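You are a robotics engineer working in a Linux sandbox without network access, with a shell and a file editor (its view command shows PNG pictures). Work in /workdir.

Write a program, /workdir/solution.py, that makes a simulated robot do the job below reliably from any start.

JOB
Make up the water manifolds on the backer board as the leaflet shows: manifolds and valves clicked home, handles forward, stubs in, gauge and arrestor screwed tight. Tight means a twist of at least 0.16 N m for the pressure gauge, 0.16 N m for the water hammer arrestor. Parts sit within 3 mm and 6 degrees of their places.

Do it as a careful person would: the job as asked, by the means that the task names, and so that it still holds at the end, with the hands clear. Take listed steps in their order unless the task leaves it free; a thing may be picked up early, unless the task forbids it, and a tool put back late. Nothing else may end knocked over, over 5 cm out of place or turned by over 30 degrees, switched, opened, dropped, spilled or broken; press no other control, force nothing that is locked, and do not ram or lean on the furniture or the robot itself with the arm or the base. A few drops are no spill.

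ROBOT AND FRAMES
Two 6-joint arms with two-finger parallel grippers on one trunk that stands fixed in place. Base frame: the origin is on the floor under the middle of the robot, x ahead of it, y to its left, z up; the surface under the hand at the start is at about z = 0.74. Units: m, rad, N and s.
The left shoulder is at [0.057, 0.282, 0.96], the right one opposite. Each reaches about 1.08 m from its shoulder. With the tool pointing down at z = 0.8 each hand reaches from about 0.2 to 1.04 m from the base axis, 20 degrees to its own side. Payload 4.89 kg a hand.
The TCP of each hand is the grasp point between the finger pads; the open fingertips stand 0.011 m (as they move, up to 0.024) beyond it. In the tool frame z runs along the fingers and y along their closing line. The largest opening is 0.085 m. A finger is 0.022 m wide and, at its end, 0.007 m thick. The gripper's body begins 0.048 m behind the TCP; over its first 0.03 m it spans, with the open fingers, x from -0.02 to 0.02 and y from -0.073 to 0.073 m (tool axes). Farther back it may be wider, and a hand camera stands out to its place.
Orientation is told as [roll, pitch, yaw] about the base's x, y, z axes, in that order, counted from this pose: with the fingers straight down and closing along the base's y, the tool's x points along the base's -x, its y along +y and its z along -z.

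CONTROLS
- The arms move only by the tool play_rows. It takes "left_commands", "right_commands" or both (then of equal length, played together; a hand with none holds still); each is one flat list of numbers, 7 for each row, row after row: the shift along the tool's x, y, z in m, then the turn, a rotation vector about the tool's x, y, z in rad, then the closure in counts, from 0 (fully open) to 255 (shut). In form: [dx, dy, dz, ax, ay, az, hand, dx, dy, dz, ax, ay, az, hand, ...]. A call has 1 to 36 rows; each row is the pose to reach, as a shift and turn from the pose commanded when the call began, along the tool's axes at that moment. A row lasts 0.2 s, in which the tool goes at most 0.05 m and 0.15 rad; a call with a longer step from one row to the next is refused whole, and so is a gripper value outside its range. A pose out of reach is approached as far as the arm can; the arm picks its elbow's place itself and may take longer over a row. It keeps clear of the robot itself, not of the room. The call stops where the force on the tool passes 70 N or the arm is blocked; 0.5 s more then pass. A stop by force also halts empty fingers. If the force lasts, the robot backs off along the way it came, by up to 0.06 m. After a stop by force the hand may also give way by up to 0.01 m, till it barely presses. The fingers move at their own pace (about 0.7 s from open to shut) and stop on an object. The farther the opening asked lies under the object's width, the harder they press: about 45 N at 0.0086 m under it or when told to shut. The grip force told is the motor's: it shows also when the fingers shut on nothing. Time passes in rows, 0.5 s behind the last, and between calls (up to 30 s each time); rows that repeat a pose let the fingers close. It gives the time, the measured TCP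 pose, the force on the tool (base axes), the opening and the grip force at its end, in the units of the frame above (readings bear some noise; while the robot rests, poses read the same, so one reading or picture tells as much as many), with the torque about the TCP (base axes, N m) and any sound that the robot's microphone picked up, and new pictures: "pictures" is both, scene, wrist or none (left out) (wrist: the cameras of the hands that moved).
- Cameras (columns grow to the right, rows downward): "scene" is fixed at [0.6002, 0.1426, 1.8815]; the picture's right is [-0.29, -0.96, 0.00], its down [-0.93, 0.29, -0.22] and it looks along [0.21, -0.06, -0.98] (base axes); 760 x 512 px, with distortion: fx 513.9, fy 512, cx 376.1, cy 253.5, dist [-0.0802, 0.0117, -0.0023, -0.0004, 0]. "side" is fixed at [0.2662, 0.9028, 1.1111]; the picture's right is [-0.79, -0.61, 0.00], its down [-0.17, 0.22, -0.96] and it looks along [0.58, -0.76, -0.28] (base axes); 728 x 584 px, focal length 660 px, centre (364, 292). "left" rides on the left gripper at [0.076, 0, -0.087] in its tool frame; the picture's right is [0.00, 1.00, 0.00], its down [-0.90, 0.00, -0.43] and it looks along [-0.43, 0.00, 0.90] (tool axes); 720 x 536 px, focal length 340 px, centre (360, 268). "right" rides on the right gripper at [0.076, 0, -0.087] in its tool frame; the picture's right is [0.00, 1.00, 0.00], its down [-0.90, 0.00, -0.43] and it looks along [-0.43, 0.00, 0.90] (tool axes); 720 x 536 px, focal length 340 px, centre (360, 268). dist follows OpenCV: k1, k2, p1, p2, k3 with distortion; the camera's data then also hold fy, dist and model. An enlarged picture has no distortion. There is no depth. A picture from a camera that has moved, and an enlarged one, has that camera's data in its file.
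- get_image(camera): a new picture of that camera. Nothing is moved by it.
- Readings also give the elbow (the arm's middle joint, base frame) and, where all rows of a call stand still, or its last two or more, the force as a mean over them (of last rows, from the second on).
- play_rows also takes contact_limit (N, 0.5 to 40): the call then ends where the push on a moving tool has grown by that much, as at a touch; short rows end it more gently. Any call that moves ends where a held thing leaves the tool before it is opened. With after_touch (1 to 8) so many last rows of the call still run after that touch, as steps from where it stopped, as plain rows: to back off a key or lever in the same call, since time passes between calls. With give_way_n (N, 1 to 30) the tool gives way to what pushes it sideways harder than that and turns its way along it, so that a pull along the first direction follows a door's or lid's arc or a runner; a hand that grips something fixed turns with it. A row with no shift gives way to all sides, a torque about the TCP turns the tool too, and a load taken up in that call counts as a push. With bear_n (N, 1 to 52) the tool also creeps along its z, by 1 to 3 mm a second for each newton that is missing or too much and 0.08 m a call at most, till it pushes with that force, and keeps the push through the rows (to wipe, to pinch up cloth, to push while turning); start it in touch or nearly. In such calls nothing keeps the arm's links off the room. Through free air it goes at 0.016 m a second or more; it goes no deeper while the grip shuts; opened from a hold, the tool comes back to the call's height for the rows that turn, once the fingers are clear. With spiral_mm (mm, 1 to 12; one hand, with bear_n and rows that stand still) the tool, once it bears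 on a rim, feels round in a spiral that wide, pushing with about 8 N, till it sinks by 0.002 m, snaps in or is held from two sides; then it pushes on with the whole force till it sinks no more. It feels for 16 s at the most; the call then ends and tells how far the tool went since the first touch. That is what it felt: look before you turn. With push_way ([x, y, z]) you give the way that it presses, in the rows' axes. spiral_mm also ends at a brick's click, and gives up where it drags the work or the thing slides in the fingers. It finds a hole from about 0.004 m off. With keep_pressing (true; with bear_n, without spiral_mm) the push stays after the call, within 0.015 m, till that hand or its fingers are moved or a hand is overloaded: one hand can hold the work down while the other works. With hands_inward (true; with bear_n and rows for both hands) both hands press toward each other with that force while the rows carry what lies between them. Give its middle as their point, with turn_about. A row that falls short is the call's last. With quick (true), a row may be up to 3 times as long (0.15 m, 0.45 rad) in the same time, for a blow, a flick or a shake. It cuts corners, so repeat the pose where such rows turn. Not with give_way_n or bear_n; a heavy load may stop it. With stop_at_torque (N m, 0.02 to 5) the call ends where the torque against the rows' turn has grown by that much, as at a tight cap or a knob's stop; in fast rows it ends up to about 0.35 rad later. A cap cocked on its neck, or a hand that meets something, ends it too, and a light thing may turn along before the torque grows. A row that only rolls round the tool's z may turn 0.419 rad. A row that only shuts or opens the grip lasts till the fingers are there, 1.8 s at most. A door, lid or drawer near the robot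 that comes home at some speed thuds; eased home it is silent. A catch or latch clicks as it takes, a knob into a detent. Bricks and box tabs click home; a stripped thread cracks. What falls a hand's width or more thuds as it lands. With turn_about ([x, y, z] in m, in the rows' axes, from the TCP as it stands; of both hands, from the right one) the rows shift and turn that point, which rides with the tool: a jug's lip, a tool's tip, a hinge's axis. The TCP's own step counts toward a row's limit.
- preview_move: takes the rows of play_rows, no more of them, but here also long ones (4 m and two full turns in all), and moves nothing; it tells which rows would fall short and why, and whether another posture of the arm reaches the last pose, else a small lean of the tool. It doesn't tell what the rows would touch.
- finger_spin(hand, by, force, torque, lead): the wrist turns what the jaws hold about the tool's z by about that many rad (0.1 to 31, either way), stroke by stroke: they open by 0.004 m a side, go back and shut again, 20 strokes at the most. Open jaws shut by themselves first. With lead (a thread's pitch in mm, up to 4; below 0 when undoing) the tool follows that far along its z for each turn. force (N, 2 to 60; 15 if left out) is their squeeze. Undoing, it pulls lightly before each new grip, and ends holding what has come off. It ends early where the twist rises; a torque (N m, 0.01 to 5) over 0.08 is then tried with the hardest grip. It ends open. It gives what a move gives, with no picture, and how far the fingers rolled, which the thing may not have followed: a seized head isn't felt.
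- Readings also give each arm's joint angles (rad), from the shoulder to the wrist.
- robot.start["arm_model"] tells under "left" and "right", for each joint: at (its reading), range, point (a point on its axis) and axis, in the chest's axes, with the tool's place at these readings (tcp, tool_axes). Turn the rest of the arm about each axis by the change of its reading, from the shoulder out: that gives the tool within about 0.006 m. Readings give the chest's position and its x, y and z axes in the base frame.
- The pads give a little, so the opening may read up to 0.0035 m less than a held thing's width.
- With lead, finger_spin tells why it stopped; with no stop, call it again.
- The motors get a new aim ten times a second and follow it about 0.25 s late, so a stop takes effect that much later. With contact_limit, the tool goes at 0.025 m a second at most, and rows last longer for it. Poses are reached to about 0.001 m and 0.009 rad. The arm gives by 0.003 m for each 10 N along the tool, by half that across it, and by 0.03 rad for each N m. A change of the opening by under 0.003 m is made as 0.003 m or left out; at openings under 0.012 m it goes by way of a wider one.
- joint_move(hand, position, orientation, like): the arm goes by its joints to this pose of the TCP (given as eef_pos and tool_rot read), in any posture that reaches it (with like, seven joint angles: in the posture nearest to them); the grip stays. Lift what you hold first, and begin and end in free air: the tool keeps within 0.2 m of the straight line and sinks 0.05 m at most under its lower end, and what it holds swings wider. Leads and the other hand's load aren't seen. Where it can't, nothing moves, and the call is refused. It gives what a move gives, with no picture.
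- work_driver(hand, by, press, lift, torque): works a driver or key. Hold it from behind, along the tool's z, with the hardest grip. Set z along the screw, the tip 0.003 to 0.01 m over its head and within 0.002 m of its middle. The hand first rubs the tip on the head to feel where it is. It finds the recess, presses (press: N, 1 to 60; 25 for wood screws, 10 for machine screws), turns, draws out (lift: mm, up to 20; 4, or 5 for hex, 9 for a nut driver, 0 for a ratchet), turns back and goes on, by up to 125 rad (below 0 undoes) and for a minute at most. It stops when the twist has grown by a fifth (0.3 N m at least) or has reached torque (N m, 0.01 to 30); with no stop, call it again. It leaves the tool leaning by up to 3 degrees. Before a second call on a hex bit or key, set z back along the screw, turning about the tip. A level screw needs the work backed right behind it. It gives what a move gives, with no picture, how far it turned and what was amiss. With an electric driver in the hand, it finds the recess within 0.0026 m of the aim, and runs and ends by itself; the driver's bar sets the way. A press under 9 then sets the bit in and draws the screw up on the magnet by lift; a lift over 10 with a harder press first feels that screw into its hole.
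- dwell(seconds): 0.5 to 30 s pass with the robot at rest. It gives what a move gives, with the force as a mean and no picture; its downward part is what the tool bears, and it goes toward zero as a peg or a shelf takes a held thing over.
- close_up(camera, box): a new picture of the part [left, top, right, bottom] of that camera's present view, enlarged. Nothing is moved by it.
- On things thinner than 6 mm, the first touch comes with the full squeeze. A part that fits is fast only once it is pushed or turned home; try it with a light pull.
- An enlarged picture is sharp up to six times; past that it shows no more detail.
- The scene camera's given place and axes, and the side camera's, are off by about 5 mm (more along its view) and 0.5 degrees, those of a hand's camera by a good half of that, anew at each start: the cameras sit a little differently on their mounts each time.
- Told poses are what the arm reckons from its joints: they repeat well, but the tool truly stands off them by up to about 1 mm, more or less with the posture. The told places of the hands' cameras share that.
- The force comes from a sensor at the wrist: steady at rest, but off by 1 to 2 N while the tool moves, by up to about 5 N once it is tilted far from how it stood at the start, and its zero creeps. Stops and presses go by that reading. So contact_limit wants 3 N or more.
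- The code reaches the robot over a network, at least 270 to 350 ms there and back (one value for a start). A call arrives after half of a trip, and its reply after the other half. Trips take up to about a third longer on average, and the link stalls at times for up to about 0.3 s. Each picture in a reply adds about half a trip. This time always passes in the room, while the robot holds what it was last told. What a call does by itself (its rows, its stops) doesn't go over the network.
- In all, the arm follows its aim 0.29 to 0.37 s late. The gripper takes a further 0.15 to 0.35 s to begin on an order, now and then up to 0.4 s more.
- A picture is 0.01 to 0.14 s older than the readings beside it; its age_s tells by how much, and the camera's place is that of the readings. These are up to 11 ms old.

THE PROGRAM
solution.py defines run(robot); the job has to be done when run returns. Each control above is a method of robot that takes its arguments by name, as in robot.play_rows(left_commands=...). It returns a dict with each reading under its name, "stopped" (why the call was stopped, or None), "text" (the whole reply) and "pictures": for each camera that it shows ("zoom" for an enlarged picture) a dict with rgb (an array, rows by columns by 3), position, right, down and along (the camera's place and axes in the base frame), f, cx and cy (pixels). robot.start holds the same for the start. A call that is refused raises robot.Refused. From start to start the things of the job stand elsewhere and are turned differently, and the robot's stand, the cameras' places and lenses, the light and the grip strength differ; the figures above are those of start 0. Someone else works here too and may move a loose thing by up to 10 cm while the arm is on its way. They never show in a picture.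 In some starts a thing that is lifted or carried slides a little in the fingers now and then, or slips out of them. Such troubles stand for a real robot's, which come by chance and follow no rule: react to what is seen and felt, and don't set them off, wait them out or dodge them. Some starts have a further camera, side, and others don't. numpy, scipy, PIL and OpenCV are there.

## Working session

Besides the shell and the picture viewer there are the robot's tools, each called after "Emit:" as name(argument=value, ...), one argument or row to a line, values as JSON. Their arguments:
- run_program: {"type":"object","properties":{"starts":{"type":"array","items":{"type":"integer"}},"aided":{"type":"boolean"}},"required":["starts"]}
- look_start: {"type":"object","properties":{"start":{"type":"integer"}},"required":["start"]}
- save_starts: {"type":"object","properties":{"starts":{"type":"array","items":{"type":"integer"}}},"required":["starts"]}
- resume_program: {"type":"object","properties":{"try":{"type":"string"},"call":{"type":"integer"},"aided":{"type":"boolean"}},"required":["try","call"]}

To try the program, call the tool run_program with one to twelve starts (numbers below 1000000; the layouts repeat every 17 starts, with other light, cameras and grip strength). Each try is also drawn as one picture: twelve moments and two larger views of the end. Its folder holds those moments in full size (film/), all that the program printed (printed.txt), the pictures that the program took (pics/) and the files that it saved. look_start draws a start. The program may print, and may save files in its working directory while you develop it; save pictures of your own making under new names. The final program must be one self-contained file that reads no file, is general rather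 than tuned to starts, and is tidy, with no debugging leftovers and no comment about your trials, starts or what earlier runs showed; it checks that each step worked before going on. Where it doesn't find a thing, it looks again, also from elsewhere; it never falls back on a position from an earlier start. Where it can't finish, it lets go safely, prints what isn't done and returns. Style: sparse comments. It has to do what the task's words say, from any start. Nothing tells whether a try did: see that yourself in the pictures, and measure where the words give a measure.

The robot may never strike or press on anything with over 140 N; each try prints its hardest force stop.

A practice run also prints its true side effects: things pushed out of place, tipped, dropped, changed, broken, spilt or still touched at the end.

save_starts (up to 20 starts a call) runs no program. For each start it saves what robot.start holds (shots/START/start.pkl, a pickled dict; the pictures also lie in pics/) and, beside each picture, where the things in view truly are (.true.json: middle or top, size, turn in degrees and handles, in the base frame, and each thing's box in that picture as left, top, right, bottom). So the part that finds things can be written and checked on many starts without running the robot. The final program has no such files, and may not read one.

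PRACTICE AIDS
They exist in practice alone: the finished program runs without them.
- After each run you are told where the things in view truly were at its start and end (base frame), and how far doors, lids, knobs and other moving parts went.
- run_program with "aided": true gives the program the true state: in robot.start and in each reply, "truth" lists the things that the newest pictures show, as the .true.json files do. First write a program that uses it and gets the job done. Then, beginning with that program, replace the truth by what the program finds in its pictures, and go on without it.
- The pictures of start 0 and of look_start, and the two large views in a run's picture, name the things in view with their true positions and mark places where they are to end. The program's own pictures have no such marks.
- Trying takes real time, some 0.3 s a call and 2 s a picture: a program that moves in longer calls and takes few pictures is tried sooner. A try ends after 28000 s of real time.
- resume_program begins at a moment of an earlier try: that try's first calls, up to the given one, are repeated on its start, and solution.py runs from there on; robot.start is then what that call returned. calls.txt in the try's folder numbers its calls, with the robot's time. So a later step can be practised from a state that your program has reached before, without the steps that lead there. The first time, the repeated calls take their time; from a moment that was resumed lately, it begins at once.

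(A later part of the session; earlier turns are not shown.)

```bash
cd /workdir; cat src/a_geom* src/b_shapes* src/c_vision*
```

```text
"""Makes up the water supply board: manifolds, gauge and arrestor, valves, pipe stubs."""
import collections
import functools
import itertools

import cv2
import numpy as np
from scipy import ndimage
from scipy.spatial import ConvexHull
from scipy.spatial.transform import Rotation

MM = 0.001
DEG = np.pi / 180
EX, EY, EZ = np.eye(3)
DOWN = np.diag([-1.0, 1.0, -1.0, 1.0])
inv = np.linalg.inv
norm = np.linalg.norm


class Setback(Exception):
    """A step did not work; it may be tried again."""


class Stuck(Setback):
    """A step cannot be done as things stand."""


class Blocked(Setback):
    """A hand cannot get to where it is wanted."""


class Lost(Setback):
    """A thing is not where it should be."""

    def __init__(self, thing, how='is not where it was'):
        super().__init__(f'the {thing.name} {how}')
        self.thing, self.place = thing, thing.middle


# ---------------------------------------------------------------- poses

def unit(v):
    v = np.asarray(v, float)
    return v / np.maximum(norm(v, axis=-1, keepdims=True), 1e-12)


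def pose(axes, place):
    axes, place = np.asarray(axes, float), np.asarray(place, float)
    T = np.zeros(np.broadcast_shapes(axes.shape[:-2], place.shape[:-1]) + (4, 4))
    T[..., :3, :3], T[..., :3, 3], T[..., 3, 3] = axes, place, 1
    return T


def shift(v):
    return pose(np.eye(3), v)


def spin(vector):
    vector = np.asarray(vector, float)
    axes = Rotation.from_rotvec(vector.reshape(-1, 3)).as_matrix()
    return pose(axes.reshape(vector.shape[:-1] + (3, 3)), np.zeros(3))


def turn(axis, angle):
    return spin(np.multiply.outer(angle, axis))


def rotvec(T):
    return Rotation.from_matrix(T[..., :3, :3]).as_rotvec()


def apply(T, points):
    points = np.asarray(points, float)
    if points.ndim == 1:
        return T[..., :3, :3] @ points + T[..., :3, 3]
    return points @ np.swapaxes(T[..., :3, :3], -1, -2) + T[..., None, :3, 3]


def about(point, T):
    return shift(point) @ T @ shift(-np.asarray(point))


def swing(a, b):
    """The shortest turn that takes direction a to direction b."""
    axis = np.cross(a, b)
    return spin(unit(axis) * np.arctan2(norm(axis), np.dot(a, b)))


def between(A, B, share):
    share = np.asarray(share, float)[..., None]
    T = A @ spin(share * rotvec(inv(A) @ B))
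    T[..., :3, 3] = A[:3, 3] + share * (B[:3, 3] - A[:3, 3])
    return T


def gap(A, B):
    return norm(A[:3, 3] - B[:3, 3]), norm(rotvec(inv(A) @ B))


def lean(T):
    return np.arccos(np.clip(T[..., 2, 2], -1, 1))


# ---------------------------------------------------------------- shapes (sizes in mm)

WOOD, RED, BLUE, BRASS, COPPER, BLACK, WHITE, UNKNOWN = range(8)


def box(x, y, z, bevel=0.0):
    corners = np.array(list(itertools.product(x, y, z)), float)
    inward = np.sign(corners.mean(0) - corners) * bevel
    return np.vstack([corners + inward * (1 - axis) for axis in np.eye(3)]) * MM


def lathe(*profile, sides=24, at=(0, 0, 0), axis=EZ):
    angle = np.arange(sides) * 2 * np.pi / sides
    rings = [np.c_[r * np.cos(angle), r * np.sin(angle), np.full(sides, z)] for r, z in profile]
    return (apply(swing(EZ, axis), np.vstack(rings)) + at) * MM


BEARINGS = unit(np.array([way for way in itertools.product(range(-2, 3), repeat=3) if 2 in np.abs(way)]))


class Shape:
    """A union of convex solids, with sample points on its faces and edges."""

    def __init__(self, solids, spacing=3):
        self.stuff = np.array([stuff for _, stuff in solids])
        self.planes, self.balls, corners, edges, faces = [], [], [], [], []
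        for k, (points, _) in enumerate(solids):
            hull = ConvexHull(points)
            middle = (points.min(0) + points.max(0)) / 2
            self.planes.append(np.unique(hull.equations.round(7), axis=0))
            self.balls.append((middle, norm(points - middle, axis=1).max()))
            corners.append(points[hull.vertices])
            edges += [(*row, k) for row in self.sample_edges(hull, spacing * MM)]
            faces += [(*row, k) for row in self.sample_faces(hull, spacing * MM)]
        self.solids, self.corners = corners, np.vstack(corners)
        self.middle = (self.corners.min(0) + self.corners.max(0)) / 2
        self.radius = norm(self.corners - self.middle, axis=1).max()
        self.edge_at, self.edge_way, self.edge_sides, self.edge_solid = map(np.array, zip(*edges))
        at, normal, solid = map(np.array, zip(*faces))
        bare = np.random.default_rng(0).permutation(np.flatnonzero(self.distance(at + 0.03 * MM * normal) > 0))
        self.skin, self.skin_normal, self.skin_solid = at[bare], normal[bare], solid[bare]
        self.skin_stuff = self.stuff[self.skin_solid]

    @staticmethod
    def sample_edges(hull, spacing):
        normals = hull.equations[:, :3]
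        for i, k in np.argwhere(hull.neighbors > np.arange(len(normals))[:, None]):
            j = hull.neighbors[i, k]
            if normals[i] @ normals[j] < 0.9999:
                a, b = hull.points[np.delete(hull.simplices[i], k)]
                count = int(norm(b - a) / spacing + 0.65)
                for n in range(count):
                    yield a + (b - a) * (n + 0.5) / count, unit(b - a), normals[[i, j]]

    @staticmethod
    def sample_faces(hull, spacing):
        a, b, c = hull.points[hull.simplices].transpose(1, 0, 2)
        area = np.cumsum(norm(np.cross(b - a, c - a), axis=1)) / 2
        n = np.arange(int(area[-1] / spacing ** 2) + 1) + 0.5
        face = np.searchsorted(area, n / len(n) * area[-1])
        u, v = np.sqrt(n * 0.75488 % 1)[:, None], (n * 0.56984 % 1)[:, None]
        return zip(a[face] * (1 - u) + u * (b[face] * (1 - v) + c[face] * v), hull.equations[face, :3])

    def probes(self):
        """Skin points, 100 for each stuff, and whether the shape leaves them bare towards each bearing."""
        stuffs = [stuff for stuff in np.unique(self.skin_stuff) if stuff != UNKNOWN]
        index = np.array([np.resize(np.flatnonzero(self.skin_stuff == stuff), 100) for stuff in stuffs])
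        bare = [self.shows(self.middle + way, self.skin[index.ravel()]) for way in BEARINGS]
        return index, np.reshape(bare, (-1, *index.shape))

    def shows(self, eye, points):
        """Whether the way from the eye to each point is free of this shape."""
        return self.cast(eye, unit(points - eye))[0] > norm(points - eye, axis=1) - 0.5 * MM

    def distance(self, points):
        return np.min([(points @ p[:, :3].T + p[:, 3]).max(-1) for p in self.planes], axis=0)

    def cast(self, origin, rays):
        """Distance to the first solid along each unit ray, and which solid it is."""
        depth, which = np.full(len(rays), np.inf), np.full(len(rays), -1)
        for k, (planes, (middle, radius)) in enumerate(zip(self.planes, self.balls)):
            to = middle - origin
            near = np.flatnonzero(to @ to - (rays @ to) ** 2 < radius ** 2)
            if len(near):
                slope = rays[near] @ planes[:, :3].T + 1e-12
                t = -(planes[:, :3] @ origin + planes[:, 3]) / slope
                enter, leave = np.where(slope < 0, t, -np.inf).max(1), np.where(slope > 0, t, np.inf).min(1)
                hit = (enter < leave) & (enter > 0) & (enter < depth[near])
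                depth[near[hit]], which[near[hit]] = enter[hit], k
        return depth, which


ROW = {BLUE: 50, RED: -50}
LENGTH = {BLUE: 310, RED: 200}
OUTLETS = {BLUE: (40, 95, 150, 205), RED: (40, 95)}
LEAFLET_LEAN = turn(EX, 62 * DEG)
LEAFLET_INK = ((38, 165, 15, 78), (-145, -65, 25, 55), (-170, -110, 105, 140), (40, 95, 105, 140),
               (-75, -25, 108, 130), (-180, -115, 212, 235), (-85, -20, 220, 240), (-190, 110, 283, 300))
LEAFLET_BLANK = ((-205, -160, 10, 90), (-42, 28, 10, 80), (173, 205, 10, 180), (104, 200, 100, 180),
                 (5, 30, 130, 165), (-75, 30, 72, 84), (120, 200, 280, 302))
INLET_END, CLIP_FLOOR, BOSS_TOP, OUTLET_TOP, STUD_TOP = -155, 26, 34, 56, 46.3


def board_shape():
    solids = [(box((-190, 190), (-95, 95), (0, 18)), WOOD)]
    for colour, y in ROW.items():
        start, end = INLET_END, INLET_END + LENGTH[colour]
        solids.append((box((start + 30, end - 30), (y - 9, y + 9), (17, 18.1)), colour))
        for x, out in ((start, -1), (end, 1)):
            solids.append((box((x - 20 * out, x + 5 * out), (y - 30, y + 30), (17, 26), 0.6), BLACK))
            solids.append((box((x + out, x + 5 * out), (y - 18, y + 18), (25, 32), 0.6), BLACK))
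            for s in (-1, 1):
                solids.append((box((x - 19 * out, x - 3 * out), (y + 15.5 * s, y + 19 * s), (25, 40)), BLACK))
    return Shape(solids, 6)


def manifold_shape(colour):
    """x runs from the body's inlet end, z from its underside."""
    length = LENGTH[colour]
    solids = [(box((0, length), (-13, 13), (0, 26), 1.6), BRASS),
              (box((length - 80, length - 51), (-13.1, 13.1), (4, 26.1)), colour),
              (lathe((8, -1), (8, 20.6), (6.6, 22), at=(0, 0, 13), axis=-EX), COPPER),
              (lathe((5.7, 33), (5.7, 44.8), (4.7, STUD_TOP), at=(length - 30, 0, 0)), BRASS)]
    for x in OUTLETS[colour]:
        solids.append((lathe((8, 33), (8, 54.6), (6.6, OUTLET_TOP), at=(x, 0, 0)), COPPER))
    for x in (*OUTLETS[colour], length - 30):
        boss = lathe((11.6, 25), (11.6, BOSS_TOP - 1), (10.6, BOSS_TOP), sides=6)
        solids.append((boss[:, [1, 0, 2]] + x * MM * EX, BRASS))
    return Shape(solids, 4)


def valve_shape(colour):
    """The handle is on the side of -y. Both ends look alike, but only the lower one clicks on."""
    solids = [(lathe((12.5, -11.5), (12.5, 11.5)), BRASS),
              (lathe((5, 10), (5, 22), axis=-EY), BRASS),
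              (box((-17, 17), (-28.5, -21), (-5.7, 5.7), 3), colour)]
    for s in (-1, 1):
        solids.append((lathe((13.5, 11 * s), (13.5, 32 * s)), colour))
        solids.append((lathe((8.3, 31 * s), (8.3, 32.05 * s)), UNKNOWN))
    return Shape(solids)


def stub_shape(colour, foot=-45):
    return Shape([(lathe((8, foot), (8, 45)), colour), (lathe((5.8, foot - 0.05), (5.8, 45.05)), colour)])


def gauge_shape():
    return Shape([(lathe((12.1, 0), (12.1, 14), sides=6), BRASS),
                  (lathe((7, 13), (7, 23)), BRASS),
                  (lathe((20.4, 22), (21.6, 23.2), (21.6, 40.6), (20.4, 41.8)), BLACK),
                  (lathe((19.2, 41), (19.2, 42)), WHITE)])


def arrestor_shape():
    return Shape([(lathe((12.15, 0), (12.15, 14.2), sides=6), BRASS),
                  (lathe((10.2, 14.2), (14.15, 24.8), (14.15, 76.2), (10, 84.3)), COPPER)])


def leaflet_shape():
    """The sheet with the prop behind it; y points away from the reader."""
    sheet = apply(LEAFLET_LEAN, box((-212, 212), (0, 310), (-3, 0)))
    return Shape([(np.vstack([sheet, sheet * [1, 1, 0]]), UNKNOWN)], 15)


def fingertip(width):
    """How far the fingertips stand beyond the TCP at this opening."""
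    return np.sqrt(0.05715 ** 2 - (width / 2 - 0.005) ** 2) - 0.0327


@functools.cache
def gripper_shape(width):
    tip, half = fingertip(width * MM) / MM, width / 2
    knuckle = (54 + 0.1 * width, -63 - 0.27 * width)
    solids = [box((-20, 20), (-42, 42), (-100, -60)), box((-20, 20), (-22, 22), (-62, -48)),
              lathe((38, -190), (38, -98), sides=12), box((-56, -28), (-18, 18), (-120, -81)),
              box((62, 96), (-18, 18), (-116, -80)), box((36, 64), (-8, 8), (-124, -100))]
    for s in (-1, 1):
        def block(x, y0, y1, z0, z1):
            return box((-x, x), (s * y0, s * y1), (z0, z1))
        heel = block(14, half + 19, half + 32, tip - 57, tip - 44)
        hinge = block(19.5, half + 1, half + 14, tip - 51, tip - 38)
        solids += [np.vstack([block(8.5, half, half + 7, tip - 1, tip), block(11, half, half + 7, tip - 38, tip - 2.5),
                              block(8, half, half + 13.5, tip - 38, tip - 6)]),
                   np.vstack([hinge, heel]),
                   np.vstack([hinge, block(19.5, 6, 20, -84, -70)]),
                   np.vstack([heel, block(14, knuckle[0] - 6, knuckle[0] + 11, knuckle[1] - 6, knuckle[1] + 6)])]
    return Shape([(points, BLACK) for points in solids], 4)


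# ---------------------------------------------------------------- seeing

def ramp(x, low, high):
    return np.clip((x - low) / (high - low), 0, 1)


def camera_pose(picture):
    axes = np.array([picture[k] for k in ('right', 'down', 'along')]).T
    return pose(Rotation.from_matrix(axes).as_matrix(), picture['position'])


def stitched(pictures, directions, f):
    """One picture from enlargements of a fixed camera; later ones cover earlier ones."""
    low, high = directions.min(0) * f, directions.max(0) * f
    size = (high - low).astype(int)
    rgb, seen = np.zeros((*size[::-1], 3), np.uint8), np.zeros(size[::-1], np.uint8)
    for picture in pictures:
        k = f / picture['f']
        warp = np.c_[k * np.eye(2), -low - 0.5 - k * (np.array([picture['cx'], picture['cy']]) - 0.5)]
        cv2.warpAffine(picture['rgb'], warp, size, rgb, borderMode=cv2.BORDER_TRANSPARENT)
        cv2.warpAffine(np.ones(picture['rgb'].shape[:2], np.uint8), warp, size, seen, borderMode=cv2.BORDER_TRANSPARENT)
    return {**pictures[0], 'rgb': rgb, 'seen': seen, 'f': f, 'cx': -low[0], 'cy': -low[1]}


class View:
    """One undistorted picture. Colours are judged against the bench's tint in that camera."""

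    def __init__(self, picture, tint, mount):
        self.told = camera_pose(picture)
        self.frame = self.told @ mount
        self.f, self.centre, self.tint = picture['f'], np.array([picture['cx'], picture['cy']]) - 0.5, tint
        self.levels = [picture['rgb'].astype(np.float32)]
        for _ in range(4):
            self.levels.append(cv2.pyrDown(self.levels[-1]))
        self.levels[0] = cv2.GaussianBlur(self.levels[0], (0, 0), 0.7)
        self.size = np.array(picture['rgb'].shape[1::-1])
        self.seen = picture.get('seen', np.ones(self.size[::-1], np.uint8))
        self.blockers = []

    @property
    def eye(self):
        return self.frame[:3, 3]

    def project(self, points):
        local = (points - self.eye) @ self.frame[:3, :3]
        return local[..., :2] / np.maximum(local[..., 2:], 1e-3) * self.f + self.centre

    def holds(self, uv, margin=1):
        inside = np.clip(uv, margin, self.size - 1 - margin)
        return (inside == uv).all(-1) & (self.seen[inside[..., 1].astype(int), inside[..., 0].astype(int)] > 0)

    def at_height(self, uv, z):
        rays = np.c_[(uv - self.centre) / self.f, np.ones(len(uv))] @ self.frame[:3, :3].T
        return self.eye + rays * (z - self.eye[2]) / np.minimum(rays[:, 2:], -1e-3)

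    def pixel(self, point):
        return max((point - self.eye) @ self.frame[:3, 2], 0.03) / self.f

    def level(self, point, size):
        return int(np.clip(np.log2(size / self.pixel(point)) + 0.3, 0, 4))

    def colours(self, uv, level=0):
        return cv2.remap(self.levels[level], (uv / 2 ** level).astype(np.float32), None, cv2.INTER_LINEAR,
                         borderMode=cv2.BORDER_REPLICATE)

    def likeness(self, rgb):
        """How much each colour looks like each stuff, from 0 to 1."""
        r, g, b = np.moveaxis(np.log((rgb + 4) / (self.tint + 4)).astype(np.float32), -1, 0)
        hue, strength = np.degrees(np.arctan2(b - g, r - g)), np.hypot(b - g, r - g)
        light = np.exp(np.maximum(np.maximum(r, g), b - 0.2))
        lit, glare = ramp(rgb.max(-1), 12, 28), ramp(rgb[..., :2].min(-1), 235, 250)
        pale = ramp(rgb.max(-1), 150, 240) * (1 + 1.5 * ramp(self.tint[0], 225, 250) * (1 - glare))
        red = ramp(hue, -25, -13) * ramp(hue, 55, 35) * ramp(r - g + 0.09 * pale, 0.16, 0.32) * lit
        blue = ramp(b - r + 0.08 * pale, 0.45, 0.65) * lit
        copper = ramp(hue, -68, -56) * ramp(hue, -11, -23) * ramp(strength, 0.17, 0.32) * lit
        brass = ramp(hue, -52, -64) * ramp(g - b + np.maximum(g - r, 0), 0.17, 0.36) * lit
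        plain = 1 - np.maximum(np.maximum(red, blue), np.maximum(copper, brass))
        black = ramp(light, 0.78, 0.5) * plain
        white = ramp(rgb[..., 2], *np.minimum(self.tint[2] * np.array([1.1, 1.4]), [215, 245])) * plain
        red, blue, brass, copper = np.maximum([red, blue, brass, np.maximum(copper, 0.5 * red)], 0.5 * glare)
        return np.stack([plain - black, red, blue, brass, copper, black, white, np.zeros_like(red)], axis=-1)

    def hidden(self, points, blockers):
        covered = np.zeros(len(points), bool)
        for shape, T in [*self.blockers, *blockers]:
            eye, local = apply(inv(T), self.eye), apply(inv(T), points)
            to = shape.middle - eye
            if (to @ to - (unit(local - eye) @ to) ** 2 < shape.radius ** 2).any():
                covered |= ~shape.shows(eye, local)
        return covered


class StuffMap:
    """A coarse map of a view's stuffs, less those that known things account for."""

    def __init__(self, view, near, known=(), size=1.5 * MM):
        level = view.level(near, size)
        self.view, self.scale = view, 2 ** level
        self.map = view.likeness(view.levels[level])
        self.open = view.seen[::self.scale, ::self.scale].copy()
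        self.open[[0, -1]] = self.open[:, [0, -1]] = 0
        unexplained = np.ones((UNKNOWN + 1, *self.open.shape), np.uint8)
        for shape, T in view.blockers:
            for corners in shape.solids:
                self.blank(self.open, apply(T, corners))
        for shape, T in known:
            for corners, stuff in zip(shape.solids, shape.stuff):
                if stuff != WOOD:
                    self.blank(self.open if stuff == UNKNOWN else unexplained[stuff], apply(T, corners))
        self.map *= np.moveaxis(unexplained * self.open, 0, -1)

    def blank(self, mask, corners):
        if ((corners - self.view.eye) @ self.view.frame[:3, 2] > 0.01).all():
            uv = (self.view.project(corners) / self.scale).round().astype(np.int32)
            cv2.fillConvexPoly(mask, cv2.convexHull(uv), 0)
            cv2.polylines(mask, [cv2.convexHull(uv)], True, 0, 3)

    def read(self, points, stuff):
        uv = self.view.project(points)
        u, v = np.moveaxis(np.clip(uv / self.scale + 0.5, 0, np.array(self.open.shape[::-1]) - 1).astype(int), -1, 0)
        return self.map[v, u, stuff], self.open[v, u]

    def score(self, shape, poses, count=40):
        """How well the colours suit each pose: each stuff where it belongs, and not just outside."""
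        index, bare = (probes[..., :count] for probes in shape.probes)
        area = np.bincount(shape.skin_stuff)[shape.skin_stuff[index[:, 0]]]
        index = index.ravel()
        stuff, halo = shape.skin_stuff[index], shape.skin[index] + 4 * MM * shape.skin_normal[index]
        outside = (shape.distance(halo) > 3 * MM) & (stuff != WOOD) & (stuff != BLACK)
        scores = []
        for T in np.array_split(poses, len(poses) // 1500 + 1):
            at = apply(T, shape.skin[index])
            facing = (shape.skin_normal[index] @ np.swapaxes(T[:, :3, :3], 1, 2) * unit(self.view.eye - at)).sum(-1)
            like, seen = self.read(at, stuff)
            shown = bare[((apply(inv(T), self.view.eye) - shape.middle) @ BEARINGS.T).argmax(1)]
            weight = np.maximum(facing.reshape(shown.shape) * shown, 1e-6)
            match = (np.where(seen, like, 0.4).reshape(weight.shape) * weight).sum(2) / weight.sum(2)
            share = np.sqrt(weight.sum(2) * area)
            leak = ramp(self.read(apply(T, halo), stuff)[0], 0.5, 1)
            rim = np.maximum(0.4 - abs(facing), 0) * outside
            scores.append(np.exp((share * np.log(match + 0.02)).sum(1) / share.sum(1))
                          * (1 - 0.8 * (leak * rim).sum(1) / (rim.sum(1) + 1e-6)))
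        return np.concatenate(scores)

    def spots(self, stuff, z, pitch, area):
        v, u = np.nonzero(self.map[..., stuff] > 0.55)
        points = self.view.at_height(np.c_[u, v] * self.scale, z)
        points = points[((points[:, :2] > area[0]) & (points[:, :2] < area[1])).all(1)]
        return points[np.unique((points[:, :2] / pitch).round() @ [1, 1e5], return_index=True)[1]]


def nudged(shape, T, twists):
    """Poses turned about the shape's middle and shifted, by twists in base axes."""
    return shift(twists[..., 3:]) @ about(apply(T, shape.middle), spin(twists[..., :3])) @ T


def polish(shape, T, maps, spread, rounds=6, tries=80):
    """Random search for the pose near T that suits the colours best."""
    rng = np.random.default_rng(0)
    for n in range(rounds):
        twists = rng.normal(size=(tries, 6)) * spread * 0.15 ** (n / rounds)
        twists[0] = 0
        poses = nudged(shape, T, twists)
        scores = np.mean([m.score(shape, poses, 100) for m in maps], axis=0)
        T = poses[scores.argmax()]
    return T, scores.max()


def outline(shape, T, view, blockers, most=450):
    """Visible edge points with their directions along and across, and the stuffs on either side."""
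    eye = apply(inv(T), view.eye)
    rays = unit(shape.edge_at - eye)
    front = np.einsum('eki,ei->ek', shape.edge_sides, rays) < 0
    sharp = (shape.edge_sides[:, 0] * shape.edge_sides[:, 1]).sum(1) < 0.6
    keep = (front[:, 0] != front[:, 1]) | (front.all(1) & sharp)
    keep &= (abs((rays * shape.edge_way).sum(1)) < 0.97) & view.holds(view.project(apply(T, shape.edge_at)), 4)
    index = np.random.default_rng(0).permutation(np.flatnonzero(keep))[:2 * most]
    at, way = shape.edge_at[index], shape.edge_way[index]
    across = unit(np.cross(way, rays[index]))
    depth, solid = shape.cast(eye, unit(np.vstack([at + s * 0.3 * MM * across for s in (0, -1, 1)]) - eye))
    solid = solid.reshape(3, -1)[1:].T
    keep = (depth[:len(at)] > norm(at - eye, axis=1) - 0.5 * MM) & (solid == shape.edge_solid[index, None]).any(1)
    at, way, across = apply(T, at), way @ T[:3, :3].T, across @ T[:3, :3].T
    keep &= ~view.hidden(np.vstack([at + s * 1.5 * MM * across for s in (-1, 1)]), blockers).reshape(2, -1).any(0)
    keep = np.flatnonzero(keep)[:most]
    return at[keep], way[keep], across[keep], np.where(solid < 0, UNKNOWN, shape.stuff[solid])[keep]


def match_edges(shape, T, view, blockers, reach):
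    """For each outline point: the plane of the picture's edge, the distance to it, and a weight."""
    at, way, across, stuff = outline(shape, T, view, blockers)
    if not len(at):
        return at, at, np.zeros(0), np.zeros(0)
    step = max(reach / 8, 0.7 * view.pixel(at.mean(0)))
    level, offsets = view.level(at.mean(0), step), np.arange(-12, 13)
    line = at[:, None] + offsets[:, None] * step * across[:, None]
    rgb = np.mean([view.colours(view.project(line + s * min(2 * step, 0.7 * MM) * way[:, None]), level)
                   for s in (-1, 0, 1)], axis=0)
    like, rows = view.likeness(rgb), np.arange(len(at))
    side = like[rows, :, stuff[:, 0]] - like[rows, :, stuff[:, 1]]
    change = np.clip(ndimage.correlate1d(side, [1, 1, 1, 0, 0, 0, -1, -1, -1], axis=1) / 3, 0, 1)
    slope = norm(np.gradient(rgb, axis=1), axis=2)
    contrast = ramp(slope / (ndimage.uniform_filter1d(rgb.mean(2), 7, axis=1) + 30), 0.01, 0.25) ** 0.5
    peak = (slope == ndimage.maximum_filter1d(slope, 3, axis=1)) & (abs(offsets) < 10)
    merit = peak * contrast * (0.25 + 0.75 * change)
    best = np.clip((merit * np.exp(-offsets ** 2 / 90)).argmax(1), 1, len(offsets) - 2)
    before, here, after = (slope[rows, best + k] for k in (-1, 0, 1))
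    fine = np.clip(0.5 * (after - before) / np.maximum(2 * here - before - after, 1e-6), -1, 1)
    normal = unit(np.cross(way, at + ((offsets[best] + fine) * step)[:, None] * across - view.eye))
    return at, normal, ((view.eye - at) * normal).sum(1), merit[rows, best]


def robust_step(jacobian, miss, weight, scale, pull, spread):
    """Least squares with outliers played down and a prior that pulls the step towards `pull`."""
    step = np.zeros(jacobian.shape[1])
    for s in (3, 2, 1.4, 1, 1):
        w = weight / (1 + ((miss - jacobian @ step) / (s * scale)) ** 2) ** 2 / (scale + 0.4 * MM) ** 2
        step = np.linalg.solve(jacobian.T * w @ jacobian + np.diag(spread ** -2.0),
                               jacobian.T * w @ miss + pull / spread ** 2)
    return step


def fit(shape, T, views, spread, blockers=(), reaches=(5, 3, 1.8, 1, 0.8)):
    """Draws the shape's outline onto the pictures' edges. Gives the pose and its edge support."""
    first = T
    for reach in np.array(reaches) * MM:
        middle = apply(T, shape.middle)
        matches = [match_edges(shape, T, view, blockers, reach) for view in views]
        scale = np.concatenate([np.full(len(m[0]), max(reach / 5, view.pixel(middle)))
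                                for m, view in zip(matches, views)])
        at, normal, miss, weight = map(np.concatenate, zip(*matches))
        if len(at) < 15:
            return T, 0.0
        jacobian = np.c_[np.cross(at - middle, normal), normal]
        pull = np.r_[rotvec(first @ inv(T)), apply(first, shape.middle) - middle]
        step = robust_step(jacobian, miss, weight, scale, pull, spread)
        T = nudged(shape, T, step)
    return T, np.mean((abs(miss - jacobian @ step) < scale + 0.3 * MM) & (weight > 0.05))


def in_sight(shape, T, view, blockers):
    """Skin points that the view shows, and their share of those that it would show with nothing in the way."""
    at = apply(T, shape.skin)
    index = np.flatnonzero((shape.skin_normal @ T[:3, :3].T * unit(view.eye - at)).sum(1) > 0.3)[:900]
    index = index[shape.shows(apply(inv(T), view.eye), shape.skin[index])]
    shown = view.holds(view.project(at[index])) & ~view.hidden(at[index], blockers)
    return index[shown], shown.sum() / max(len(shown), 1)


def colour_match(shape, T, views, blockers=()):
    """How far the visible solids have the colours that they should have."""
    found, solids = [], []
    for view in views:
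        index = in_sight(shape, T, view, blockers)[0]
        index = index[shape.skin_stuff[index] != UNKNOWN]
        if len(index):
            at = apply(T, shape.skin[index])
            rgb = view.colours(view.project(at[None]), view.level(at[0], 0.7 * MM))[0]
            solids += list(shape.skin_solid[index])
            found += list(view.likeness(rgb)[np.arange(len(index)), shape.skin_stuff[index]])
    if len(solids) < 10:
        return 0.0
    count = np.bincount(solids)
    match = np.bincount(solids, found) / np.maximum(count, 1)
    return np.exp(np.average(np.log(0.12 + 0.88 * match), weights=np.sqrt(count)))


def fit_mount(shape, T, views, mount, blockers=()):
    """Fits the pose of a thing that lies flat together with the error of a hand camera's mount."""
    first, spread = T, np.r_[[0.1] * 3, 0.05, 0.05, 0.1 * MM, [0.4 * DEG] * 3, [3 * MM] * 3]
    for reach in np.array([9, 6, 4, 3, 2, 1.5, 1.5]) * MM:
        middle, rows = apply(T, shape.middle), []
        for view in views:
            at, normal, miss, weight = match_edges(shape, T, view, blockers, reach)
            local, way = apply(inv(view.frame), at), normal @ view.frame[:3, :3]
            rows.append((np.c_[np.cross(at - middle, normal), normal, -np.cross(local, way), -way], miss, weight))
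        pull = np.r_[np.zeros(5), apply(first, shape.middle)[2] - middle[2], -rotvec(mount), -mount[:3, 3]]
        step = robust_step(*map(np.concatenate, zip(*rows)), max(reach / 4, 0.8 * MM), pull, spread)
        T, mount = nudged(shape, T, step[:6]), mount @ shift(step[9:]) @ spin(step[6:9])
        for view in views:
            view.frame = view.told @ mount
    return T, mount
```

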